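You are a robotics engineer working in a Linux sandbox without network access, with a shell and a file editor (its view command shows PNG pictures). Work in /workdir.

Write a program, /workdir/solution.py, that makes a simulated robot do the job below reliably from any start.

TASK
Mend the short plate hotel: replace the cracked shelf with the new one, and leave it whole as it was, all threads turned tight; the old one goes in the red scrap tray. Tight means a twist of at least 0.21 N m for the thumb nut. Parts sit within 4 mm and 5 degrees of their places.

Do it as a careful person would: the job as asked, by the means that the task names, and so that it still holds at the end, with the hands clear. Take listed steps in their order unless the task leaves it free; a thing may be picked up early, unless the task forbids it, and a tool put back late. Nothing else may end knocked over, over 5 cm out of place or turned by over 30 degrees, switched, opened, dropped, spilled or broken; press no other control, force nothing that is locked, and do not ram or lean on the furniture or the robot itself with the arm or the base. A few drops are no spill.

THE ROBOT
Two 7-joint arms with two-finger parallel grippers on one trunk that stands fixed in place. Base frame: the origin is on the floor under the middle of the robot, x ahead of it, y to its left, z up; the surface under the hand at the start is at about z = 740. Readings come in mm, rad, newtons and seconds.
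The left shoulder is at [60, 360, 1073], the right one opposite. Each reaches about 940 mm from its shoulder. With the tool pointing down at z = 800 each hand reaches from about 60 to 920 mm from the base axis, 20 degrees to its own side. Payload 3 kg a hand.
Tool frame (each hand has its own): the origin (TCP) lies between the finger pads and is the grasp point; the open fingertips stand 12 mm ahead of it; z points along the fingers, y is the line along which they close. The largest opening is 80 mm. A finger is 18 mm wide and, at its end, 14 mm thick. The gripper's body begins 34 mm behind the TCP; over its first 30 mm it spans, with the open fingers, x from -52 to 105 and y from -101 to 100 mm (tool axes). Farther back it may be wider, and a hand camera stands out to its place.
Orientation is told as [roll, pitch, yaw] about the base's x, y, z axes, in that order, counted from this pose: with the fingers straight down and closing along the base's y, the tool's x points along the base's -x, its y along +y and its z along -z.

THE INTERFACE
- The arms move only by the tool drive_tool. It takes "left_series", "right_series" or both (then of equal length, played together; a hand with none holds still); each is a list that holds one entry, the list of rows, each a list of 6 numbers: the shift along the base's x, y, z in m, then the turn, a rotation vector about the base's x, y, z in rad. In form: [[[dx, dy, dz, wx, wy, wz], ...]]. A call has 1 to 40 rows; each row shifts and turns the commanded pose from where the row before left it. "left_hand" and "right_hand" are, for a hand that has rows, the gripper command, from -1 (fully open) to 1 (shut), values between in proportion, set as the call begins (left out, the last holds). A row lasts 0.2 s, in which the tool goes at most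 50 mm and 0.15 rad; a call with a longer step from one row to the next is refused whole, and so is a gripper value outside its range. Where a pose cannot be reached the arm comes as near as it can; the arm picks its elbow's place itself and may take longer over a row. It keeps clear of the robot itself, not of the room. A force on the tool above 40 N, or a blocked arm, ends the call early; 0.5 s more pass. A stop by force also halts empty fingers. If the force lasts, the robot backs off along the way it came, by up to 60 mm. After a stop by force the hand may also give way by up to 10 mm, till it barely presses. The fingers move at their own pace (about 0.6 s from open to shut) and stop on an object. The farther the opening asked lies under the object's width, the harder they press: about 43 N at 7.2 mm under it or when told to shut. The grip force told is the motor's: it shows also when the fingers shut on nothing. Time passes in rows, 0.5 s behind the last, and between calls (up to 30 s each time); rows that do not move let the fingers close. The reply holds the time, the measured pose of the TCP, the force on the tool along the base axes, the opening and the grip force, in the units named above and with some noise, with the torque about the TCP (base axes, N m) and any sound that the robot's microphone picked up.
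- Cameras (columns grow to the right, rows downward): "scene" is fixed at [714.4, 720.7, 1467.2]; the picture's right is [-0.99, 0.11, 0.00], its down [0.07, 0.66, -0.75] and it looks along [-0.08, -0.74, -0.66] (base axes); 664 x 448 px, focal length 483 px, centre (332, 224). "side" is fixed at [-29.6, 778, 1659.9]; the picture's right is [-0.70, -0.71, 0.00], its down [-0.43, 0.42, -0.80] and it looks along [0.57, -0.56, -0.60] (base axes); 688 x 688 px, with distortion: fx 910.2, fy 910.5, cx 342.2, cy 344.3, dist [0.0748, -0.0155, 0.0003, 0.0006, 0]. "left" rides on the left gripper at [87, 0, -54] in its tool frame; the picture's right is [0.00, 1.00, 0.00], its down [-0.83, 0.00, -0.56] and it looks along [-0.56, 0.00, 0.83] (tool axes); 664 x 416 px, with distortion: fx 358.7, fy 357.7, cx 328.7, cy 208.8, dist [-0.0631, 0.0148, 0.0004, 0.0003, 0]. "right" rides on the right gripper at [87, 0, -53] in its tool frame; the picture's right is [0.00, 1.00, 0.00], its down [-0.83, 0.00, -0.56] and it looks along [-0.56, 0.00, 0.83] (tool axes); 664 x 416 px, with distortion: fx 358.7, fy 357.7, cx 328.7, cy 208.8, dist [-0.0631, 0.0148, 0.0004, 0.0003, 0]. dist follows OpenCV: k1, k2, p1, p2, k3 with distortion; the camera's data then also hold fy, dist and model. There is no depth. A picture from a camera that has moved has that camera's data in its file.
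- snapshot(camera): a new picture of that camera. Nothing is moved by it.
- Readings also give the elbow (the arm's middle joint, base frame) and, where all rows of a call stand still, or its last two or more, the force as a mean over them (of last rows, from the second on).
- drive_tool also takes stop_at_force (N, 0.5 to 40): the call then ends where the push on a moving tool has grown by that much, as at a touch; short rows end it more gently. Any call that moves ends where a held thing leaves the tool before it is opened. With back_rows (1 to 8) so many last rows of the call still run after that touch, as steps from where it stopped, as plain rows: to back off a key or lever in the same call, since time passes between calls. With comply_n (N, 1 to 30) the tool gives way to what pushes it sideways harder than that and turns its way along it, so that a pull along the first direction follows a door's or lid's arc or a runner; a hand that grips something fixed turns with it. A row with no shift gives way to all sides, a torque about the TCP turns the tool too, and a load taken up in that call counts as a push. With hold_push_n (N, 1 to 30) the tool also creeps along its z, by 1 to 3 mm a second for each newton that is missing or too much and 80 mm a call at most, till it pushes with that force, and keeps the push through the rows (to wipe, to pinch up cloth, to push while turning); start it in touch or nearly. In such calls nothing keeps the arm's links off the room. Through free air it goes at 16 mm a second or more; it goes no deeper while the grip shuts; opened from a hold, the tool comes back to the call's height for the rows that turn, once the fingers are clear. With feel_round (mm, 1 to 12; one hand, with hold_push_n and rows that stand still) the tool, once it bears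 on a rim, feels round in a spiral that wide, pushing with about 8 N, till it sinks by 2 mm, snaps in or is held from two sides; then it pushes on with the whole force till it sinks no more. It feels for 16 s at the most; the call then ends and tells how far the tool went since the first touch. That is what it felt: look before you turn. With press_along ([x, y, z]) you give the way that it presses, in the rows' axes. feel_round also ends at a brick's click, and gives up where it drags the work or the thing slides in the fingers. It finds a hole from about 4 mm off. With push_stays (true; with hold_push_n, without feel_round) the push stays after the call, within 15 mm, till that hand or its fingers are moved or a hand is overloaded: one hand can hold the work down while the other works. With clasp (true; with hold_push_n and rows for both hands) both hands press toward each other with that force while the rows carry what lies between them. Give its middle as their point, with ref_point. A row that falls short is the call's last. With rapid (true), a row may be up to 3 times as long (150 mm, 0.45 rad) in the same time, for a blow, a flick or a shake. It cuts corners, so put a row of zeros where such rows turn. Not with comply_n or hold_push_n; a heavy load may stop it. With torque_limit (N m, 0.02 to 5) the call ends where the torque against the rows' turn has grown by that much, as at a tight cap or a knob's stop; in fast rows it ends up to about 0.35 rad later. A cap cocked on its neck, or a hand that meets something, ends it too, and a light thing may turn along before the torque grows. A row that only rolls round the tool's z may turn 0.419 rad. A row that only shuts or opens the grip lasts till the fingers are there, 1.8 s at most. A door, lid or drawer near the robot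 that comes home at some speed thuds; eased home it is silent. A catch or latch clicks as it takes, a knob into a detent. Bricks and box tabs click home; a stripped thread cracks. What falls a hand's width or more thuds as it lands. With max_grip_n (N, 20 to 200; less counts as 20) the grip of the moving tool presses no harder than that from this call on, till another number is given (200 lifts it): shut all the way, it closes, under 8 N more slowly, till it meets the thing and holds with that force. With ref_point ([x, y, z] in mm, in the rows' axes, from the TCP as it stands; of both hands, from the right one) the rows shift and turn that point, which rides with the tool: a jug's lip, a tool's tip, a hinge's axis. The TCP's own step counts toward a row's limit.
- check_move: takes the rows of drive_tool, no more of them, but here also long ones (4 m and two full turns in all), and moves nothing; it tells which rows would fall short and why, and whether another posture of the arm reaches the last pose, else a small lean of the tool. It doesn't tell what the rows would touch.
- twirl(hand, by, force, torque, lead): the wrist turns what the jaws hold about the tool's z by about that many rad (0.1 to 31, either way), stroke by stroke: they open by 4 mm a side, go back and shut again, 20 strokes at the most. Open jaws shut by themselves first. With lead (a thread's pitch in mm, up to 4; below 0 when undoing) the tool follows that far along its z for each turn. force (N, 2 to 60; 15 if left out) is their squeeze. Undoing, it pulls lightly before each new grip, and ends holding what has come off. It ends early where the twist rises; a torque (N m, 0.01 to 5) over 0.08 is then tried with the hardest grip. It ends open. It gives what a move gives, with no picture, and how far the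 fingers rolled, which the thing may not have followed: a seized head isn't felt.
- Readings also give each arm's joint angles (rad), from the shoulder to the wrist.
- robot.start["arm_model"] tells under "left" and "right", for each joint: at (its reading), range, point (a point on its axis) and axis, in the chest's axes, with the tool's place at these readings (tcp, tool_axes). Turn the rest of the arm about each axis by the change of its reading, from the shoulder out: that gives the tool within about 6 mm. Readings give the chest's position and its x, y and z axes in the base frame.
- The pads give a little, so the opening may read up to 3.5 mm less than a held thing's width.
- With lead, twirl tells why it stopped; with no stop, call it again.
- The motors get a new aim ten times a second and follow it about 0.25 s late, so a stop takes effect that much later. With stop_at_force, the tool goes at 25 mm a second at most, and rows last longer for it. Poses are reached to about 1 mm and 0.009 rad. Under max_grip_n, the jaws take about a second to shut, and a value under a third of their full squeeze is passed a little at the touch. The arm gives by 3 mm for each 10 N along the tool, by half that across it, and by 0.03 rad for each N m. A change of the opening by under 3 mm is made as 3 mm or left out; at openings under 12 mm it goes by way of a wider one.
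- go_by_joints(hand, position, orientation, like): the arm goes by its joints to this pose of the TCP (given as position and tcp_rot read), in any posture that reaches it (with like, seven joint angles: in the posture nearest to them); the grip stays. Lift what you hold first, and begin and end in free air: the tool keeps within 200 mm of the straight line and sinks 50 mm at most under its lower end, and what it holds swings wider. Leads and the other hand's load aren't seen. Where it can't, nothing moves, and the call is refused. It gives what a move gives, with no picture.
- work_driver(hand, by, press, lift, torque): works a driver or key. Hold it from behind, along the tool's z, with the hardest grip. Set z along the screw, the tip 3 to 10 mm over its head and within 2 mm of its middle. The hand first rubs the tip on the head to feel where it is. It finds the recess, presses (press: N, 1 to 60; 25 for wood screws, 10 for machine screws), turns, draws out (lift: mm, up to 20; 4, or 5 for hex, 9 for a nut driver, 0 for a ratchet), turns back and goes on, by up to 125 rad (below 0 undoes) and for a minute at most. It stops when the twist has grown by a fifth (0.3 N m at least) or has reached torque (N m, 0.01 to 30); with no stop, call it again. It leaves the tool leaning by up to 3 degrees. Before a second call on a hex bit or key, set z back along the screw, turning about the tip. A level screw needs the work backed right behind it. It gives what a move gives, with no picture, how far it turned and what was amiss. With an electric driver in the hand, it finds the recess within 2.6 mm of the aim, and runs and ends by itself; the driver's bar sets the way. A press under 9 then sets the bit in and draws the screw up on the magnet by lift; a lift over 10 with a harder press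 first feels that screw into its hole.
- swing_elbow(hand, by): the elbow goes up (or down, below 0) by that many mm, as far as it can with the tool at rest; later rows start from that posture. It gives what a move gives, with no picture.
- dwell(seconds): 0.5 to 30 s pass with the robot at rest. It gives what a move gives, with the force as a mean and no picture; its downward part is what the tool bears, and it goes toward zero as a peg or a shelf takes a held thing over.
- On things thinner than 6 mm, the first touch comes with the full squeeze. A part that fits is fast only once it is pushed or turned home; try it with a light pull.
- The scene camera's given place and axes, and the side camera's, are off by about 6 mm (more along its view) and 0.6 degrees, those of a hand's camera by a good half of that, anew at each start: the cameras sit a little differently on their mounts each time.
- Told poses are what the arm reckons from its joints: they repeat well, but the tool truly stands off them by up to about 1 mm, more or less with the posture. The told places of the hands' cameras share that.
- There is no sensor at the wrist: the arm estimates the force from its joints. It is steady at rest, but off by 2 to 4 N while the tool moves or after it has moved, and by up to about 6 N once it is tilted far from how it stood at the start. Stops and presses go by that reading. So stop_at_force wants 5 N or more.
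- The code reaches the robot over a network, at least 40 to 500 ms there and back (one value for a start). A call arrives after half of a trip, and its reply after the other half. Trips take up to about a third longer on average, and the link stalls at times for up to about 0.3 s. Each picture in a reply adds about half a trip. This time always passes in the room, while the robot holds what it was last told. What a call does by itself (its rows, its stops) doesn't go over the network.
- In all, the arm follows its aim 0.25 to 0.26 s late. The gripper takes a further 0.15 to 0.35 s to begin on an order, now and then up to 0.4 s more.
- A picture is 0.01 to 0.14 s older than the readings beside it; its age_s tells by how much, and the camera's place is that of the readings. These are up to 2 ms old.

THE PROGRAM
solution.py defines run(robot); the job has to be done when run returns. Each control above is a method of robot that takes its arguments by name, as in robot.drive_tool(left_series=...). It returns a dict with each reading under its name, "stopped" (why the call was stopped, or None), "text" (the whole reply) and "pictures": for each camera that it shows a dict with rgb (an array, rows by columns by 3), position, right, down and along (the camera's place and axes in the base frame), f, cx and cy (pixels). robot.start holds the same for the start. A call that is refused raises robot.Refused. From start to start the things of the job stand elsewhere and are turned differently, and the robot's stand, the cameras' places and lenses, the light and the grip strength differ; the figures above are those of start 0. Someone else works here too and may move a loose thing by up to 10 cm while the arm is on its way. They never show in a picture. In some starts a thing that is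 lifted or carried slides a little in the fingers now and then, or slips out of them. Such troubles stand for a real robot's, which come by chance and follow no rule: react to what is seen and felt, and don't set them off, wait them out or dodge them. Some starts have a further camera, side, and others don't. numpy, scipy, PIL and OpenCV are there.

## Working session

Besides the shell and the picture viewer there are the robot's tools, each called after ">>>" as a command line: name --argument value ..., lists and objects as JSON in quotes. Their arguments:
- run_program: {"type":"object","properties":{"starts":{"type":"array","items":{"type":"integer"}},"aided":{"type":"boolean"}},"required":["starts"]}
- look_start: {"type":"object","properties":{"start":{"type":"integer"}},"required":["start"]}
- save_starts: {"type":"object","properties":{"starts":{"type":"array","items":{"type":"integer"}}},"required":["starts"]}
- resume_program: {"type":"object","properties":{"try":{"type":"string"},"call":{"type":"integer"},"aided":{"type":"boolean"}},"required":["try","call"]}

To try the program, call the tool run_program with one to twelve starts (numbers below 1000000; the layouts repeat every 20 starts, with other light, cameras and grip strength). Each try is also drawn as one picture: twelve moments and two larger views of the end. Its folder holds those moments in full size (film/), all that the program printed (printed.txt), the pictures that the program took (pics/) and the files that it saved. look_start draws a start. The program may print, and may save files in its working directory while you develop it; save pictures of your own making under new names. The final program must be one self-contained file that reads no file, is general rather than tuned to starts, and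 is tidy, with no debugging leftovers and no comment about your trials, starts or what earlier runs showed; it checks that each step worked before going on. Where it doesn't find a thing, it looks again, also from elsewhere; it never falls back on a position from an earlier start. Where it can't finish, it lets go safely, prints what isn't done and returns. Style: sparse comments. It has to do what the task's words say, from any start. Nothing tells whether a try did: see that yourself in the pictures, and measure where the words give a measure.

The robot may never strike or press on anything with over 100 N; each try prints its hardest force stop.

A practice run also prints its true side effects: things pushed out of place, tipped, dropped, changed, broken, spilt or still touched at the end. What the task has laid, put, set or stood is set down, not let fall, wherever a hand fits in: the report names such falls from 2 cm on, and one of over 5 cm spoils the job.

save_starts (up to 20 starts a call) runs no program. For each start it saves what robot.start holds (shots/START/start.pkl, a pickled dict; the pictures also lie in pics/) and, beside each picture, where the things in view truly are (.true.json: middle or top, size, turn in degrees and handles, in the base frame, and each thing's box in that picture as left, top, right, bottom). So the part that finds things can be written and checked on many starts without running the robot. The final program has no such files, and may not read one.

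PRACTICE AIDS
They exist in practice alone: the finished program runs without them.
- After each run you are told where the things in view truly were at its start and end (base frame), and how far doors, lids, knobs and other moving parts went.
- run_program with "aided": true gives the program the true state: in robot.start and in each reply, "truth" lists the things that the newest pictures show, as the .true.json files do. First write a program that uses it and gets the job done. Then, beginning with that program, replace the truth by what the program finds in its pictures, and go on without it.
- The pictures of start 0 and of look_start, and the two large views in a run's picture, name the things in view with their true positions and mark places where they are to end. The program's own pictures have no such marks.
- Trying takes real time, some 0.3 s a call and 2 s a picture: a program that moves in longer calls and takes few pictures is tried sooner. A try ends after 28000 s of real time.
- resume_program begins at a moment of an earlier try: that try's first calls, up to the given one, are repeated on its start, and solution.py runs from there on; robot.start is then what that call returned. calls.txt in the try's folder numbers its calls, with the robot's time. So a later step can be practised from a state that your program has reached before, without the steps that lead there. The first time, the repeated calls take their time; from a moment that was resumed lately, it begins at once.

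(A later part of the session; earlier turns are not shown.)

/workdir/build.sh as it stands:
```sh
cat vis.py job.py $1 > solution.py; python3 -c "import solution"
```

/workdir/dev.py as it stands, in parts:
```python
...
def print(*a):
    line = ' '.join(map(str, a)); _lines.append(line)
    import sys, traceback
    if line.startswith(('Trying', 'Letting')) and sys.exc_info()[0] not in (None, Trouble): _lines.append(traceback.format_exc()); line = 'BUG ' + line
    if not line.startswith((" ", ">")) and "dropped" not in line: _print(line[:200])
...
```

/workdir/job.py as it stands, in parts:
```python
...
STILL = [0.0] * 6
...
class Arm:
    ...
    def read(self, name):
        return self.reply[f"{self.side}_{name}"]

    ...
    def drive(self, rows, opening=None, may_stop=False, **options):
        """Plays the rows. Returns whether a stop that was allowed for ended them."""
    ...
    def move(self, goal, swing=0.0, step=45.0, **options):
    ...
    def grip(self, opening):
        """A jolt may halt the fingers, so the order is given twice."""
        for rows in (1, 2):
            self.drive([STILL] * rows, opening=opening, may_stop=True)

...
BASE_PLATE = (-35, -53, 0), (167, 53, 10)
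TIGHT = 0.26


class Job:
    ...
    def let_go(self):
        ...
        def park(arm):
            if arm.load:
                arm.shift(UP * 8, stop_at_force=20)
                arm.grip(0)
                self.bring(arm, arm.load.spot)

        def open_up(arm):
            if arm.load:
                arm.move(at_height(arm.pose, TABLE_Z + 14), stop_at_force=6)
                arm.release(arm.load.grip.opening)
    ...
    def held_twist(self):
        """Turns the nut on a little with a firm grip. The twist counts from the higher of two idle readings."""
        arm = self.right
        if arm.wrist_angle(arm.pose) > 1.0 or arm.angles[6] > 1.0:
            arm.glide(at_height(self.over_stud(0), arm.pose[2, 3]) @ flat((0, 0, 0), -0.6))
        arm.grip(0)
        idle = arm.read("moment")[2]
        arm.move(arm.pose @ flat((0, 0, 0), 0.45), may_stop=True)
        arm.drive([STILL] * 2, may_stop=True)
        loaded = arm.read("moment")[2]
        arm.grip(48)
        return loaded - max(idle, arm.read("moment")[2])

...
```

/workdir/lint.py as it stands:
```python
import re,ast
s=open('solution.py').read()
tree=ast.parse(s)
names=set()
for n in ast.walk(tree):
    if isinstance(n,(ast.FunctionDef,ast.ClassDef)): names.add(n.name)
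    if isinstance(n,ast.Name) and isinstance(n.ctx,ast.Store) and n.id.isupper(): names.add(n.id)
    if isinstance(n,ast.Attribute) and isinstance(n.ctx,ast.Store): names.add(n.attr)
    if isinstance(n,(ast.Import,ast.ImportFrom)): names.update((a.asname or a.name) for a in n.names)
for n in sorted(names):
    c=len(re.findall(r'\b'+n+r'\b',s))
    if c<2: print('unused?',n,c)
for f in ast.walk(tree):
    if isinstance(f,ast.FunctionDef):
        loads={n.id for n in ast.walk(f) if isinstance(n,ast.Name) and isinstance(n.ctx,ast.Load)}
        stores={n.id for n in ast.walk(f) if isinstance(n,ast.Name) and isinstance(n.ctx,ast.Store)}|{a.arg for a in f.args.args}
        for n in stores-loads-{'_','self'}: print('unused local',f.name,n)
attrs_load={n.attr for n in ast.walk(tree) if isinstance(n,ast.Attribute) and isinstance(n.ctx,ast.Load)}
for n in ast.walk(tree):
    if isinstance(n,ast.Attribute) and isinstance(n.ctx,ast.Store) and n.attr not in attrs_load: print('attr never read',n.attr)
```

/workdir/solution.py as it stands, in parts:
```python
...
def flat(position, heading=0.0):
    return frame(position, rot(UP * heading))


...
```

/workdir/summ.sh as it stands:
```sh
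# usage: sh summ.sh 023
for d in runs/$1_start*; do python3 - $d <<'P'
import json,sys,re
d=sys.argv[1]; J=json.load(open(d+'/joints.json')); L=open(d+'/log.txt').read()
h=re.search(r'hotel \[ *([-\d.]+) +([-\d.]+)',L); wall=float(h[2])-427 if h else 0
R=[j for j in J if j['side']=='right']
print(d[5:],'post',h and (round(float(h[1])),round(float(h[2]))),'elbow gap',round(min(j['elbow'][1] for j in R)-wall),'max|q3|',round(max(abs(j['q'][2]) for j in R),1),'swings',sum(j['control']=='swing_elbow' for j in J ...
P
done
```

>>> run_program --starts '[56,57,58,59,60,61,62,63]'

```text
start 56: the program ran to its end; ended at 844 s after 276 calls; force stops 0; side effects: none; picture: runs/038_start56/film.png
truly, at the start (base frame, mm): shelf middle [575.0, -21.0, 777.0], turned -90.0 degrees; shelf middle [575.0, -21.0, 812.0], turned -90.0 degrees; new shelf middle [393.0, 162.0, 757.0], turned -60.0 degrees; shelf middle [575.0, -21.0, 882.0], turned -90.0 degrees; thumb nut middle [575.0, -105.0, 910.0], turned -90.0 degrees; cracked shelf middle [575.0, -21.0, 847.0], turned -90.0 degrees; scrap top [595.0, -310.0, 744.0], turned -90.0 degrees; red scrap tray middle [595.0, -310.0, 755.0], turned -90.0 degrees; green well insert middle [615.0, 420.0, 753.0], turned -90.0 degrees; blue well insert middle [540.0, 420.0, 753.0], turned -90.0 degrees; blue well insert middle [615.0, 492.0, 753.0], turned -90.0 degrees; green well insert middle [540.0, 492.0, 753.0], turned -90.0 degrees
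truly, at the end (base frame, mm): shelf middle [575.0, -21.0, 777.0], turned -90.0 degrees; shelf middle [575.0, -21.0, 812.0], turned -90.0 degrees; new shelf middle [575.0, -21.0, 847.0], turned -90.0 degrees; shelf middle [575.0, -21.0, 882.0], turned -90.0 degrees; thumb nut middle [575.0, -105.0, 909.0], turned 36.0 degrees; cracked shelf middle [598.0, -302.0, 761.0], turned -90.0 degrees; scrap top [595.0, -310.0, 744.0], turned -90.0 degrees; red scrap tray middle [595.0, -310.0, 755.0], turned -90.0 degrees; green well insert middle [540.0, 492.0, 753.0], turned -90.0 degrees; green well insert middle [615.0, 420.0, 753.0], turned -90.0 degrees; blue well insert middle [615.0, 492.0, 753.0], turned -90.0 degrees; deep lid middle [725.0, 495.0, 764.0], turned -88.0 degrees
The thumb nut withstands 0.27 N m.
The hotel is mended and the cracked shelf is in the scrap tray.

start 57: the program ran to its end; ended at 744 s after 273 calls; force stops 0; side effects: none; picture: runs/038_start57/film.png
truly, at the start (base frame, mm): shelf middle [575.0, -21.0, 777.0], turned -90.0 degrees; shelf middle [575.0, -21.0, 812.0], turned -90.0 degrees; new shelf middle [701.0, 205.0, 757.0], turned -92.0 degrees; shelf middle [575.0, -21.0, 882.0], turned -90.0 degrees; thumb nut middle [575.0, -105.0, 910.0], turned -90.0 degrees; cracked shelf middle [575.0, -21.0, 847.0], turned -90.0 degrees; scrap top [595.0, -310.0, 744.0], turned -90.0 degrees; red scrap tray middle [595.0, -310.0, 755.0], turned -90.0 degrees
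truly, at the end (base frame, mm): shelf middle [575.0, -21.0, 777.0], turned -90.0 degrees; shelf middle [575.0, -21.0, 812.0], turned -90.0 degrees; new shelf middle [575.0, -21.0, 846.0], turned -90.0 degrees; shelf middle [575.0, -21.0, 882.0], turned -90.0 degrees; thumb nut middle [575.0, -105.0, 910.0], turned 146.0 degrees; cracked shelf middle [595.0, -303.0, 761.0], turned -89.0 degrees; scrap top [595.0, -310.0, 744.0], turned -90.0 degrees; blue well insert middle [540.0, 420.0, 753.0], turned -90.0 degrees; green well insert middle [540.0, 492.0, 753.0], turned -90.0 degrees; red scrap tray middle [595.0, -310.0, 755.0], turned -90.0 degrees; green well insert middle [615.0, 420.0, 753.0], turned -90.0 degrees; blue well insert middle [615.0, 492.0, 753.0], turned -90.0 degrees; deep lid middle [725.0, 495.0, 764.0], turned -88.0 degrees
Trying to put the cracked shelf in the scrap tray: the cracked shelf slipped out of the fingers.
Trying to put the top shelf back: the top shelf slipped out of the fingers.
The thumb nut withstands 0.36 N m.
The hotel is mended and the cracked shelf is in the scrap tray.

start 58: the program ran to its end; ended at 717 s after 234 calls; force stops 0; side effects: none; picture: runs/038_start58/film.png
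truly, at the start (base frame, mm): shelf middle [625.0, -21.0, 777.0], turned -90.0 degrees; shelf middle [625.0, -21.0, 812.0], turned -90.0 degrees; new shelf middle [516.0, 239.0, 757.0], turned 43.0 degrees; shelf middle [625.0, -20.0, 882.0], turned -90.0 degrees; thumb nut middle [625.0, -105.0, 910.0], turned -90.0 degrees; cracked shelf middle [625.0, -21.0, 847.0], turned -90.0 degrees; scrap top [645.0, -310.0, 744.0], turned -90.0 degrees; red scrap tray middle [645.0, -310.0, 755.0], turned -90.0 degrees; blue well insert middle [590.0, 420.0, 753.0], turned -90.0 degrees
truly, at the end (base frame, mm): shelf middle [625.0, -21.0, 777.0], turned -90.0 degrees; shelf middle [625.0, -21.0, 812.0], turned -90.0 degrees; new shelf middle [625.0, -21.0, 847.0], turned -90.0 degrees; shelf middle [625.0, -21.0, 882.0], turned -90.0 degrees; thumb nut middle [625.0, -105.0, 910.0], turned 126.0 degrees; cracked shelf middle [648.0, -302.0, 761.0], turned -90.0 degrees; scrap top [645.0, -310.0, 744.0], turned -90.0 degrees; red scrap tray middle [645.0, -310.0, 755.0], turned -90.0 degrees; leaflet middle [849.0, -118.0, 873.0], turned -90.0 degrees
The thumb nut withstands 0.28 N m.
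The hotel is mended and the cracked shelf is in the scrap tray.

start 59: the program ran to its end; ended at 746 s after 291 calls; force stops 0; side effects: none; picture: runs/038_start59/film.png
truly, at the start (base frame, mm): shelf middle [625.0, -71.0, 777.0], turned -90.0 degrees; shelf middle [625.0, -71.0, 812.0], turned -90.0 degrees; new shelf middle [640.0, 168.0, 757.0], turned -177.0 degrees; shelf middle [625.0, -71.0, 882.0], turned -90.0 degrees; thumb nut middle [625.0, -155.0, 910.0], turned -90.0 degrees; cracked shelf middle [625.0, -71.0, 847.0], turned -90.0 degrees; scrap top [645.0, -360.0, 744.0], turned -90.0 degrees
truly, at the end (base frame, mm): shelf middle [625.0, -71.0, 777.0], turned -90.0 degrees; shelf middle [625.0, -71.0, 812.0], turned -90.0 degrees; new shelf middle [625.0, -71.0, 847.0], turned -90.0 degrees; shelf middle [625.0, -71.0, 882.0], turned -90.0 degrees; thumb nut middle [625.0, -155.0, 910.0], turned 105.0 degrees; cracked shelf middle [646.0, -354.0, 761.0], turned -90.0 degrees; scrap top [645.0, -360.0, 744.0], turned -90.0 degrees; red scrap tray middle [645.0, -360.0, 755.0], turned -90.0 degrees
Trying to take the thumb nut off: the thumb nut slipped out of the fingers.
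Trying to take the thumb nut off: the thumb nut slipped out of the fingers.
Trying to put the cracked shelf in the scrap tray: the cracked shelf slipped out of the fingers.
The thumb nut withstands 0.47 N m.
The hotel is mended and the cracked shelf is in the scrap tray.

start 60: the program ran to its end; ended at 743 s after 252 calls; force stops 0; side effects: none; picture: runs/038_start60/film.png
truly, at the start (base frame, mm): shelf middle [675.0, -21.0, 777.0], turned -90.0 degrees; shelf middle [675.0, -21.0, 812.0], turned -90.0 degrees; new shelf middle [735.0, 245.0, 757.0], turned 100.0 degrees; shelf middle [675.0, -21.0, 882.0], turned -90.0 degrees; thumb nut middle [675.0, -105.0, 910.0], turned -90.0 degrees; cracked shelf middle [675.0, -21.0, 847.0], turned -90.0 degrees; scrap top [695.0, -310.0, 744.0], turned -90.0 degrees; red scrap tray middle [695.0, -310.0, 755.0], turned -90.0 degrees
truly, at the end (base frame, mm): shelf middle [675.0, -21.0, 777.0], turned -90.0 degrees; shelf middle [675.0, -21.0, 812.0], turned -90.0 degrees; new shelf middle [675.0, -21.0, 847.0], turned -90.0 degrees; shelf middle [675.0, -21.0, 882.0], turned -90.0 degrees; thumb nut middle [675.0, -105.0, 910.0], turned 95.0 degrees; cracked shelf middle [697.0, -301.0, 761.0], turned -90.0 degrees; scrap top [695.0, -310.0, 744.0], turned -90.0 degrees; blue well insert middle [640.0, 420.0, 753.0], turned -90.0 degrees; green well insert middle [640.0, 492.0, 753.0], turned -90.0 degrees; red scrap tray middle [695.0, -310.0, 755.0], turned -90.0 degrees; yellow well insert middle [640.0, 565.0, 753.0], turned -90.0 degrees; green well insert middle [715.0, 420.0, 753.0], turned -90.0 degrees; blue well insert middle [715.0, 492.0, 753.0], turned -90.0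 degrees; deep lid middle [825.0, 495.0, 764.0], turned -88.0 degrees; leaflet middle [926.0, -141.0, 873.0], turned -81.0 degrees
The thumb nut withstands 0.43 N m.
The hotel is mended and the cracked shelf is in the scrap tray.

start 61: the program ran to its end; ended at 792 s after 307 calls; force stops 0; side effects: none; picture: runs/038_start61/film.png
truly, at the start (base frame, mm): shelf middle [775.0, -21.0, 777.0], turned -90.0 degrees; shelf middle [775.0, -21.0, 812.0], turned -90.0 degrees; new shelf middle [728.0, 273.0, 757.0], turned 5.0 degrees; shelf middle [775.0, -21.0, 882.0], turned -90.0 degrees; thumb nut middle [775.0, -105.0, 910.0], turned -90.0 degrees; cracked shelf middle [775.0, -21.0, 847.0], turned -90.0 degrees; scrap top [795.0, -310.0, 744.0], turned -90.0 degrees
truly, at the end (base frame, mm): shelf middle [775.0, -21.0, 777.0], turned -90.0 degrees; shelf middle [775.0, -21.0, 812.0], turned -90.0 degrees; new shelf middle [775.0, -21.0, 847.0], turned -90.0 degrees; shelf middle [775.0, -21.0, 882.0], turned -90.0 degrees; thumb nut middle [775.0, -105.0, 910.0], turned 79.0 degrees; cracked shelf middle [797.0, -301.0, 761.0], turned -90.0 degrees; scrap top [795.0, -310.0, 744.0], turned -90.0 degrees; blue well insert middle [740.0, 420.0, 753.0], turned -90.0 degrees; red scrap tray middle [795.0, -310.0, 755.0], turned -90.0 degrees; green well insert middle [815.0, 420.0, 753.0], turned -90.0 degrees; blue well insert middle [815.0, 492.0, 753.0], turned -90.0 degrees; deep lid middle [925.0, 495.0, 764.0], turned -88.0 degrees
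Trying to take the thumb nut off: the thumb nut slipped out of the fingers.
Trying to take the thumb nut off: the thumb nut slipped out of the fingers.
Trying to put the top shelf back: the top shelf slipped out of the fingers.
The thumb nut withstands 0.37 N m.
The hotel is mended and the cracked shelf is in the scrap tray.

start 62: the program ran to its end; ended at 737 s after 236 calls; force stops 0; side effects: none; picture: runs/038_start62/film.png
truly, at the start (base frame, mm): shelf middle [625.0, -21.0, 777.0], turned -90.0 degrees; shelf middle [625.0, -21.0, 812.0], turned -90.0 degrees; new shelf middle [613.0, 221.0, 757.0], turned 82.0 degrees; shelf middle [625.0, -20.0, 882.0], turned -90.0 degrees; thumb nut middle [625.0, -105.0, 910.0], turned -90.0 degrees; cracked shelf middle [625.0, -21.0, 847.0], turned -90.0 degrees; scrap top [645.0, -310.0, 744.0], turned -90.0 degrees; leaflet middle [885.0, 5.0, 873.0], turned -82.0 degrees; red scrap tray middle [645.0, -310.0, 755.0], turned -90.0 degrees
truly, at the end (base frame, mm): shelf middle [625.0, -21.0, 777.0], turned -90.0 degrees; shelf middle [625.0, -21.0, 812.0], turned -90.0 degrees; new shelf middle [625.0, -21.0, 847.0], turned -90.0 degrees; shelf middle [625.0, -21.0, 882.0], turned -90.0 degrees; thumb nut middle [625.0, -105.0, 910.0], turned 119.0 degrees; cracked shelf middle [646.0, -301.0, 761.0], turned -90.0 degrees; scrap top [645.0, -310.0, 744.0], turned -90.0 degrees; blue well insert middle [590.0, 420.0, 753.0], turned -90.0 degrees; red scrap tray middle [645.0, -310.0, 755.0], turned -90.0 degrees; blue well insert middle [665.0, 492.0, 753.0], turned -90.0 degrees; yellow well insert middle [665.0, 565.0, 753.0], turned -90.0 degrees; deep lid middle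 [775.0, 495.0, 764.0], turned -88.0 degrees
The thumb nut withstands 0.34 N m.
The hotel is mended and the cracked shelf is in the scrap tray.

start 63: the program ran to its end; ended at 805 s after 284 calls; force stops 0; side effects: none; picture: runs/038_start63/film.png
truly, at the start (base frame, mm): shelf middle [575.0, -121.0, 777.0], turned -90.0 degrees; shelf middle [575.0, -121.0, 812.0], turned -90.0 degrees; new shelf middle [530.0, 154.0, 757.0], turned 100.0 degrees; shelf middle [575.0, -121.0, 882.0], turned -90.0 degrees; thumb nut middle [575.0, -205.0, 910.0], turned -90.0 degrees; cracked shelf middle [575.0, -121.0, 847.0], turned -90.0 degrees; scrap top [595.0, -410.0, 744.0], turned -90.0 degrees; red scrap tray middle [595.0, -410.0, 755.0], turned -90.0 degrees
truly, at the end (base frame, mm): shelf middle [575.0, -121.0, 777.0], turned -90.0 degrees; shelf middle [575.0, -121.0, 812.0], turned -90.0 degrees; new shelf middle [575.0, -121.0, 847.0], turned -90.0 degrees; shelf middle [575.0, -121.0, 882.0], turned -90.0 degrees; thumb nut middle [575.0, -205.0, 910.0], turned 61.0 degrees; cracked shelf middle [597.0, -402.0, 761.0], turned -90.0 degrees; scrap top [595.0, -410.0, 744.0], turned -90.0 degrees; blue well insert middle [540.0, 320.0, 753.0], turned -90.0 degrees; green well insert middle [540.0, 392.0, 753.0], turned -90.0 degrees; red scrap tray middle [595.0, -410.0, 755.0], turned -90.0 degrees; yellow well insert middle [540.0, 465.0, 753.0], turned -90.0 degrees; green well insert middle [615.0, 320.0, 753.0], turned -90.0 degrees; blue well insert middle [615.0, 392.0, 753.0], turned -90.0 degrees; yellow well insert middle [615.0, 465.0, 753.0], turned -90.0 degrees; deep lid middle [725.0, 395.0, 764.0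], turned -88.0 degrees
Trying to fit the new shelf: the new shelf slipped out of the fingers.
Trying to fit the new shelf: the new shelf slipped out of the fingers.
The thumb nut withstands 0.30 N m.
The hotel is mended and the cracked shelf is in the scrap tray.
```

```bash
cd /workdir && sh summ.sh 038; for s in 56 58 63; do grep -B9 -A1 "= held_twist" runs/038_start$s/log.txt | cut -c1-190; echo; done
```

```text
038_start56 post (575, -104) elbow gap 121 max|q3| 1.0 swings 0 joints 2 leant 0 twist ['0.21', '0.21', '0.18', '0.17', '0.09', '0.20', '0.27']
038_start57 post (575, -105) elbow gap 123 max|q3| 0.9 swings 0 joints 3 leant 0 twist ['0.36']
038_start58 post (626, -105) elbow gap 130 max|q3| 0.9 swings 0 joints 1 leant 0 twist ['0.28']
038_start59 post (624, -155) elbow gap 155 max|q3| 0.9 swings 0 joints 2 leant 0 twist ['0.47']
038_start60 post (675, -105) elbow gap 138 max|q3| 0.8 swings 0 joints 1 leant 0 twist ['0.23', '0.20', '0.43']
038_start61 post (774, -104) elbow gap 134 max|q3| 0.7 swings 0 joints 0 leant 0 twist ['0.37']
038_start62 post (625, -104) elbow gap 134 max|q3| 0.9 swings 0 joints 1 leant 0 twist ['0.34']
038_start63 post (575, -204) elbow gap 152 max|q3| 1.1 swings 0 joints 3 leant 0 twist ['0.21', '0.30']
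    r 665 twirl [ 574.4 -104.2  918.6] y-1.21 F[1.1, 0.6, 0.0] M0.23 w47.8 q0.5,0.0,1.67 e-286 by=31.0 lead=1.25 force=20 orque=0.3 ['fingers rolled: 16.93']
    r 730 twirl [ 574.4 -104.5  915.4] y-1.39 F[0.0, -0.5, -0.6] M0.13 w47.8 q0.5,-0.0,1.83 e-284 by=22.77 lead=1.25 force=20 orque=0.3 ['fingers rolled: 15.882']
    r 767 twirl [ 574.5 -105.3  914.3] y2.10 F[1.0, 0.5, -0.2] M0.10 w47.6 q0.0,0.4,-1.52 e-320 by=6.89 lead=1.25 force=20 orque=0.3 ['fingers rolled: 3.648', 'stopped: the twist at the wris
    r 769 drive [ 574.5 -105.3  914.3] y2.10 F[0.7, 0.5, 0.3] M0.09 w30.4 q0.0,0.4,-1.52 e-320 _hand=1.0 
    r 770 drive [ 574.5 -105.3  914.3] y2.10 F[1.0, 0.4, -0.4] M0.07 w30.4 q0.0,0.4,-1.52 e-320 _hand=1.0 
    r 772 drive [ 574.3 -105.4  914.2] y1.66 F[-2.1, -1.1, 2.9] M0.40 w30.5 q0.1,0.4,-1.09 e-314  
    r 773 drive [ 574.3 -105.4  914.2] y1.66 F[1.7, 0.0, 0.6] M0.33 w30.5 q0.1,0.4,-1.09 e-314  
    r 775 drive [ 574.3 -105.3  914.1] y1.66 F[0.6, 0.6, 0.7] M0.13 w48.5 q0.1,0.4,-1.09 e-314 _hand=-0.2 
    r 776 drive [ 574.3 -105.4  914.1] y1.66 F[0.5, 0.5, 0.7] M0.12 w48.5 q0.1,0.4,-1.09 e-314 _hand=-0.2 
  = held_twist 0.21
    r 778 drive [ 575.1 -104.4  913.9] y1.66 F[0.3, 0.4, 0.6] M0.12 w48.5 q0.1,0.4,-1.09 e-314  
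    r 780 drive [ 574.4 -104.3  914.3] y1.66 F[0.0, 0.4, 0.4] M0.12 w30.5 q0.1,0.4,-1.10 e-314 _hand=1.0 
    r 781 drive [ 574.4 -104.3  914.2] y1.66 F[-3.3, -1.5, 3.9] M0.37 w30.5 q0.1,0.4,-1.10 e-314 _hand=1.0 
    r 783 drive [ 574.6 -104.3  914.1] y1.22 F[1.3, 1.5, 0.4] M0.76 w30.5 q0.2,0.3,-0.68 e-309  
    r 784 drive [ 574.6 -104.3  914.1] y1.22 F[2.1, 1.8, 0.5] M0.58 w30.5 q0.2,0.3,-0.68 e-309  
    r 786 drive [ 574.6 -104.3  914.1] y1.20 F[0.6, 1.5, 0.5] M0.19 w48.5 q0.2,0.3,-0.66 e-309 _hand=-0.2 
    r 787 drive [ 574.6 -104.3  914.1] y1.20 F[0.4, 1.6, 0.6] M0.18 w48.5 q0.2,0.3,-0.66 e-309 _hand=-0.2 
  = held_twist 0.21
    r 789 drive [ 574.7 -104.3  914.1] y1.21 F[-0.3, 0.9, 1.2] M0.26 w30.7 q0.2,0.3,-0.67 e-309 _hand=1.0 
    r 790 drive [ 574.7 -104.3  914.1] y1.21 F[1.2, 1.4, 0.3] M0.24 w30.7 q0.2,0.3,-0.67 e-309 _hand=1.0 
    r 792 drive [ 574.9 -104.2  914. ] y0.76 F[0.3, 0.2, -1.1] M0.42 w31.2 q0.2,0.2,-0.24 e-304  
    r 793 drive [ 574.9 -104.2  914. ] y0.76 F[-1.1, 0.1, -0.6] M0.42 w31.2 q0.2,0.2,-0.24 e-304  
    r 795 drive [ 574.9 -104.2  914. ] y0.75 F[-0.3, 0.7, -1.0] M0.16 w48.2 q0.2,0.2,-0.23 e-304 _hand=-0.2 
    r 796 drive [ 574.9 -104.2  914. ] y0.75 F[-0.1, 0.8, -0.8] M0.17 w48.2 q0.2,0.2,-0.23 e-304 _hand=-0.2 
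  = held_twist 0.18
    r 798 drive [ 574.9 -104.2  914. ] y0.75 F[-0.8, 0.0, 0.0] M0.14 w31.2 q0.2,0.2,-0.23 e-304 _hand=1.0 
    r 799 drive [ 574.9 -104.3  914. ] y0.75 F[0.8, 1.5, -1.1] M0.22 w31.2 q0.2,0.2,-0.23 e-304 _hand=1.0 
    r 801 drive [ 574.8 -104.6  913.9] y0.32 F[-3.3, -2.5, 0.2] M0.52 w30.5 q0.3,0.2,0.19 e-299  
    r 803 drive [ 574.8 -104.6  913.9] y0.31 F[-0.8, -1.5, -1.1] M0.39 w30.5 q0.3,0.2,0.20 e-299  
    r 804 drive [ 574.8 -104.6  913.9] y0.31 F[0.1, 0.8, -1.0] M0.07 w48.5 q0.3,0.2,0.20 e-299 _hand=-0.2 
    r 806 drive [ 574.8 -104.6  913.9] y0.31 F[0.2, 0.7, -1.0] M0.07 w48.5 q0.3,0.2,0.20 e-299 _hand=-0.2 
  = held_twist 0.17
    r 808 drive [ 574.8 -104.6  913.9] y0.31 F[-0.2, 1.0, -1.1] M0.15 w30.5 q0.3,0.2,0.20 e-299 _hand=1.0 
    r 809 drive [ 574.8 -104.6  913.9] y0.31 F[0.2, 1.1, -1.0] M0.13 w30.5 q0.3,0.2,0.20 e-299 _hand=1.0 
    r 811 drive [ 575.1 -104.9  913.8] y-0.14 F[1.8, -2.1, -0.4] M0.47 w31.2 q0.3,0.1,0.63 e-294  
    r 812 drive [ 575.1 -104.9  913.8] y-0.15 F[3.1, -2.0, -1.1] M0.31 w31.2 q0.3,0.1,0.63 e-294  
    r 814 drive [ 574.9 -104.   914.2] y-0.15 F[1.3, 0.1, -1.2] M0.21 w48.2 q0.3,0.1,0.64 e-294 _hand=-0.2 
    r 815 drive [ 574.9 -104.1  914.2] y-0.15 F[1.4, 0.2, -1.2] M0.22 w48.2 q0.3,0.1,0.64 e-294 _hand=-0.2 
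  = held_twist 0.09
    r 817 drive [ 574.8 -105.   914. ] y-0.15 F[-1.6, -1.3, -0.5] M0.22 w31.2 q0.3,0.1,0.63 e-295 _hand=1.0 
    r 818 drive [ 574.8 -105.   914. ] y-0.15 F[-2.2, -1.4, -0.3] M0.26 w31.2 q0.3,0.1,0.63 e-295 _hand=1.0 
    r 820 drive [ 574.7 -105.1  913.9] y-0.58 F[-2.2, -3.2, 0.7] M0.64 w30.7 q0.4,0.1,1.05 e-290  
    r 821 drive [ 574.7 -105.1  913.9] y-0.59 F[-2.2, -3.5, -0.1] M0.46 w30.7 q0.4,0.1,1.05 e-290  
    r 823 drive [ 575.2 -104.2  914.8] y-0.60 F[0.6, 1.0, -0.3] M0.24 w47.8 q0.4,0.1,1.06 e-290 _hand=-0.2 
    r 824 drive [ 575.1 -104.4  914.6] y-0.60 F[0.7, 0.9, -0.2] M0.24 w47.8 q0.4,0.1,1.06 e-290 _hand=-0.2 
  = held_twist 0.20
    r 827 drive [ 573.6 -104.2  914.3] y0.61 F[0.6, 1.1, 0.3] M0.14 w47.8 q0.2,0.2,-0.07 e-302  
    r 829 drive [ 574.  -104.8  914.2] y0.60 F[1.6, -1.2, 0.4] M0.10 w30.6 q0.2,0.2,-0.08 e-302 _hand=1.0 
    r 830 drive [ 574.  -104.8  914.2] y0.60 F[1.7, -1.0, 0.4] M0.13 w30.5 q0.2,0.2,-0.08 e-302 _hand=1.0 
    r 832 drive [ 574.  -104.7  914. ] y0.17 F[1.8, -3.5, 0.6] M0.57 w31.1 q0.3,0.2,0.34 e-297  
    r 833 drive [ 573.9 -104.7  914. ] y0.17 F[1.8, -3.7, 0.7] M0.41 w31.1 q0.3,0.2,0.34 e-297  
    r 835 drive [ 574.5 -103.9  914.3] y0.16 F[0.3, -0.6, -0.1] M0.15 w48.1 q0.3,0.2,0.35 e-297 _hand=-0.2 
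    r 836 drive [ 574.6 -104.   914.3] y0.16 F[0.2, -0.5, -0.2] M0.14 w48.1 q0.3,0.2,0.35 e-297 _hand=-0.2 
  = held_twist 0.27
    r 838 drive [ 573.7 -104.7  960. ] y0.16 F[0.5, 1.3, -0.9] M0.13 w58.1 q0.3,0.2,0.34 e-304 _hand=-0.45 

    r 664 drive [ 626.4 -105.9  915.3] y-1.43 F[-0.1, 0.2, 2.2] M-0.03 w48.4 q0.5,-0.1,1.82 e-266  
    r 664 drive [ 625.9 -104.5  915.4] y-1.43 F[-0.8, 0.6, 2.0] M-0.02 w48.4 q0.5,-0.1,1.82 e-266  
    r 700 twirl [ 625.3 -105.3  914.2] y1.74 F[-1.3, 0.6, 2.0] M-0.08 w49.0 q0.1,0.4,-1.17 e-315 by=6.89 lead=1.25 force=20 orque=0.3 ['fingers rolled: 3.648', 'stopped: the twist at the wri
    r 702 drive [ 625.3 -105.2  914.2] y1.74 F[-3.6, -0.5, 3.9] M-0.07 w30.8 q0.1,0.4,-1.17 e-315 _hand=1.0 
    r 703 drive [ 625.3 -105.2  914.2] y1.74 F[-1.9, 0.4, 2.1] M-0.10 w30.8 q0.1,0.4,-1.17 e-315 _hand=1.0 
    r 705 drive [ 625.3 -105.2  914.2] y1.30 F[-5.5, -1.2, 3.6] M0.56 w30.8 q0.1,0.3,-0.76 e-308  
    r 706 drive [ 625.3 -105.2  914.2] y1.30 F[-1.2, 0.4, 1.8] M0.29 w30.8 q0.1,0.3,-0.75 e-308  
    r 707 drive [ 625.2 -105.3  914.2] y1.29 F[-3.5, -0.2, 2.4] M0.01 w47.7 q0.1,0.3,-0.75 e-308 _hand=-0.2 
    r 708 drive [ 625.2 -105.3  914.2] y1.29 F[-3.5, -0.2, 2.4] M0.01 w47.7 q0.1,0.3,-0.75 e-308 _hand=-0.2 
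  = held_twist 0.28
    r 710 drive [ 624.9 -105.2  960.1] y1.29 F[-0.3, 0.1, 1.0] M-0.07 w57.8 q0.1,0.3,-0.77 e-312 _hand=-0.45 

    r 743 twirl [ 575.4 -205.   915.5] y-1.41 F[-1.7, -0.2, 0.0] M-0.01 w47.5 q0.3,-0.0,1.70 e-316 by=22.42 lead=1.25 force=20 orque=0.3 ['fingers rolled: 15.533']
    r 744 drive [ 574.8 -204.2  915.6] y-1.41 F[-0.8, -0.6, -1.1] M-0.02 w47.5 q0.3,-0.0,1.70 e-316  
    r 780 twirl [ 575.2 -205.2  915.9] y1.60 F[-0.3, 1.3, -1.7] M0.00 w47.5 q0.0,0.3,-1.25 e-335 by=6.89 lead=1.25 force=20 orque=0.3 ['fingers rolled: 4.102', 'stopped: the twist at the wri
    r 782 drive [ 575.2 -205.1  915.9] y1.60 F[0.0, 1.5, -1.9] M0.00 w30.6 q0.0,0.3,-1.25 e-335 _hand=1.0 
    r 783 drive [ 575.2 -205.1  915.9] y1.60 F[-0.7, 1.3, -1.5] M0.04 w30.6 q0.0,0.3,-1.25 e-335 _hand=1.0 
    r 785 drive [ 575.1 -205.1  915.9] y1.17 F[-1.6, 0.1, -0.4] M0.29 w30.6 q0.1,0.2,-0.82 e-332  
    r 786 drive [ 575.1 -205.1  915.9] y1.17 F[-3.3, 0.3, 1.7] M0.25 w30.6 q0.1,0.2,-0.82 e-332  
    r 787 drive [ 575.1 -205.1  915.9] y1.15 F[-0.7, 0.4, -0.7] M-0.10 w47.5 q0.1,0.2,-0.80 e-332 _hand=-0.2 
    r 788 drive [ 575.1 -205.1  915.9] y1.15 F[-0.8, 0.2, -0.7] M-0.10 w47.5 q0.1,0.2,-0.80 e-332 _hand=-0.2 
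  = held_twist 0.21
    r 789 drive [ 574.8 -204.2  914.3] y1.15 F[-0.1, -0.1, 0.3] M-0.11 w47.5 q0.1,0.2,-0.80 e-331  
    r 791 drive [ 575.5 -204.6  914.2] y1.15 F[1.8, -1.9, 0.7] M-0.04 w30.6 q0.1,0.2,-0.80 e-332 _hand=1.0 
    r 792 drive [ 575.5 -204.6  914.2] y1.15 F[0.9, -2.1, 0.8] M0.00 w30.6 q0.1,0.2,-0.80 e-332 _hand=1.0 
    r 793 drive [ 575.6 -204.7  914.1] y0.72 F[4.4, -0.8, 0.6] M0.34 w30.6 q0.1,0.2,-0.37 e-329  
    r 794 drive [ 575.6 -204.7  914.1] y0.71 F[5.1, -0.4, 0.6] M0.30 w30.6 q0.1,0.2,-0.37 e-329  
    r 796 drive [ 575.6 -204.7  914.1] y0.71 F[-2.0, 0.0, 0.3] M-0.17 w47.5 q0.1,0.2,-0.37 e-329 _hand=-0.2 
    r 797 drive [ 575.6 -204.7  914.1] y0.71 F[-1.9, -0.1, 0.2] M-0.17 w47.5 q0.1,0.2,-0.37 e-329 _hand=-0.2 
  = held_twist 0.30
    r 799 drive [ 575.  -204.3  959.6] y0.70 F[-1.1, 0.1, 0.1] M-0.17 w57.6 q0.1,0.2,-0.38 e-332 _hand=-0.45 
```

View /workdir/runs/038_start59/film.png

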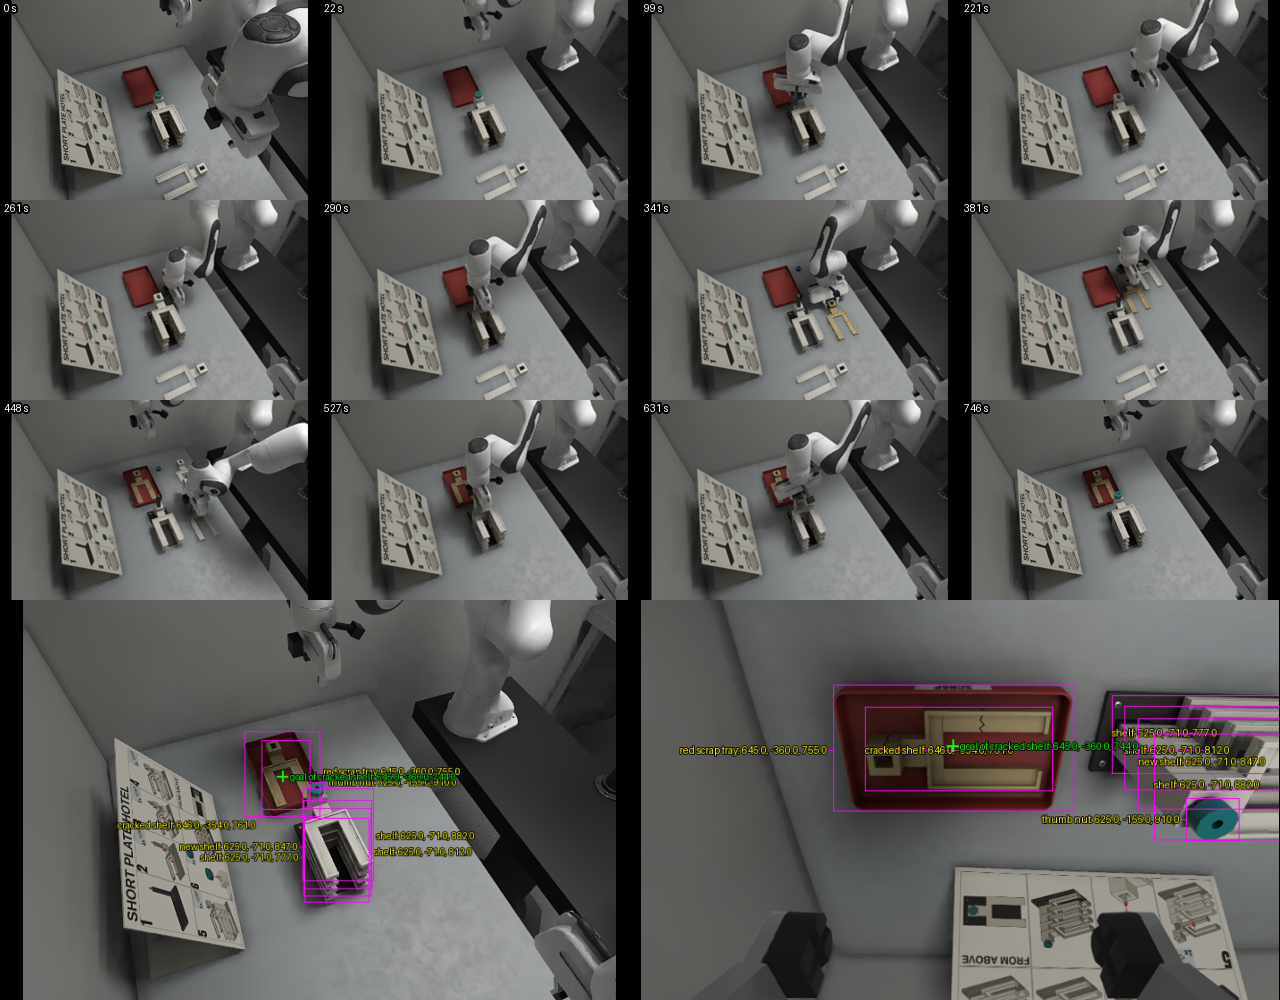

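```bash
cd /workdir && python3 - <<'E'
import re,glob
for f in sorted(glob.glob('runs/03[568]_start*/log.txt')):
    L=open(f).read().split('\n'); out=[]
    for i,l in enumerate(L):
        if '= held_twist' in l:
            j=i-1; rows=[]
            while len(rows)<7:
                m=re.search(r' M(-?[\d.]+) w([\d.]+)',L[j])
                if m: rows.insert(0,float(m[1]))
                j-=1
            before,_,_,peak,rest,_,after=rows
            out.append(f'{peak-max(before,after):.2f}({peak-after:.2f},{rest-after:.2f})')
    print(f[5:16],*out)
E
```

```text
035_start40 0.13(0.29,0.35)
035_start41 0.30(0.41,0.36)
035_start42 0.47(0.47,0.44)
035_start43 0.46(0.46,0.34)
035_start44 0.40(0.40,0.19) 0.22(0.24,0.23) 0.48(0.48,0.37)
035_start46 0.35(0.43,0.36)
035_start47 0.28(0.28,0.23) 0.56(0.56,0.49)
036_start48 0.37(0.37,0.30)
036_start49 0.49(0.49,0.37)
036_start50 0.31(0.32,0.23) 0.47(0.54,0.35)
036_start51 0.35(0.38,0.21) 0.48(0.49,0.39)
036_start52 0.32(0.36,0.32)
036_start53 0.41(0.58,0.55)
036_start54 0.42(0.45,0.35)
036_start55 0.46(0.46,0.33)
038_start56 0.28(0.28,0.21) 0.58(0.58,0.40) 0.24(0.25,0.25) 0.35(0.45,0.32) 0.25(0.25,0.09) 0.40(0.40,0.22) 0.43(0.43,0.27)
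038_start57 0.40(0.40,0.36)
038_start58 0.55(0.55,0.28)
038_start59 0.55(0.55,0.47)
038_start60 0.25(0.34,0.27) 0.28(0.28,0.20) 0.47(0.47,0.43)
038_start61 0.46(0.46,0.37)
038_start62 0.50(0.52,0.36)
038_start63 0.29(0.39,0.35) 0.45(0.51,0.47)
```

```bash
cd /workdir && python3 - <<'E'
s=open('job.py').read()
a='''        arm.grip(0)
        idle = arm.read("moment")[2]
        arm.move(arm.pose @ flat((0, 0, 0), 0.45), may_stop=True)
        arm.drive([STILL] * 2, may_stop=True)
        loaded = arm.read("moment")[2]
'''
b='''        idle = arm.read("moment")[2]
        arm.grip(0)
        arm.move(arm.pose @ flat((0, 0, 0), 0.45), may_stop=True)
        loaded = arm.read("moment")[2]
'''
assert s.count(a)==1
s=s.replace(a,b).replace("TIGHT = 0.26\n","# N m: what is asked for, with room for the error of the arm's reading.\nTIGHT = 0.21 + 0.09\n")
open('job.py','w').write(s)
E
sh build.sh && python3 lint.py; grep -n "open(\|import json\|truth\|_trace" solution.py; tail -48 solution.py
```

```text
unused local shelf_shape eye
unused local hub_shape eye
        arm.settle(self.over_stud(OVER_STUD_Z - 4))
        arm.shift(UP * -24, step=1.5, stop_at_force=5)
        arm.drive([STILL] * 3, may_stop=True, hold_push_n=6, feel_round=6)
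        if self.measure_load(arm)[2, 3] > NUT_START_Z + 3:
            raise Trouble("the thumb nut doesn't find its stud")
        arm.release(48)
        nut.pose = start

    def held_twist(self):
        """Turns the nut on a little with a firm grip. The twist counts from the higher of two idle readings."""
        arm = self.right
        if arm.wrist_angle(arm.pose) > 1.0 or arm.angles[6] > 1.0:
            arm.glide(at_height(self.over_stud(0), arm.pose[2, 3]) @ flat((0, 0, 0), -0.6))
        idle = arm.read("moment")[2]
        arm.grip(0)
        arm.move(arm.pose @ flat((0, 0, 0), 0.45), may_stop=True)
        loaded = arm.read("moment")[2]
        arm.grip(48)
        return loaded - max(idle, arm.read("moment")[2])

    def tighten(self):
        arm, length = self.right, THREAD_LENGTH / PITCH * math.tau
        turned = length * np.clip((NUT_START_Z - self.nut.pose[2, 3]) / THREAD_LENGTH, 0, 0.8)
        arm.travel(self.over_stud(NUT_START_Z - 1), opening=48)
        twist = 0.0
        for _ in range(16):
            z = NUT_SEAT_Z + max(1 - turned / length, 0) * THREAD_LENGTH
            arm.settle(frame(self.over_stud(z - 1)[:3, 3], arm.pose[:3, :3]), 1.0)
            stopped = True
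            if twist < 0.08:
                stopped, rolled = arm.twirl(float(np.clip(length + 2 - turned, 3, 31)), force=20, torque=0.3)
                turned += rolled
            if stopped or turned > length:
                twist = self.held_twist()
            if twist > TIGHT or turned > 2 * length:
                break
        arm.move(at_height(arm.pose, NUT_SEAT_Z + 60), opening=NUT_GRIP.opening)
        if twist <= TIGHT:
            raise Trouble("the thumb nut doesn't get tight")
        arm.glide(self.over_stud(NUT_SEAT_Z + 45))
        self.nut.pose = at_height(self.hotel, NUT_SEAT_Z)
        if self.sight(arm, self.nut, self.nut.pose) is None:
            raise Trouble("the thumb nut is not on its seat")
        print(f"The thumb nut withstands {twist:.2f} N m.")


def run(robot):
    Job(robot).run()
```

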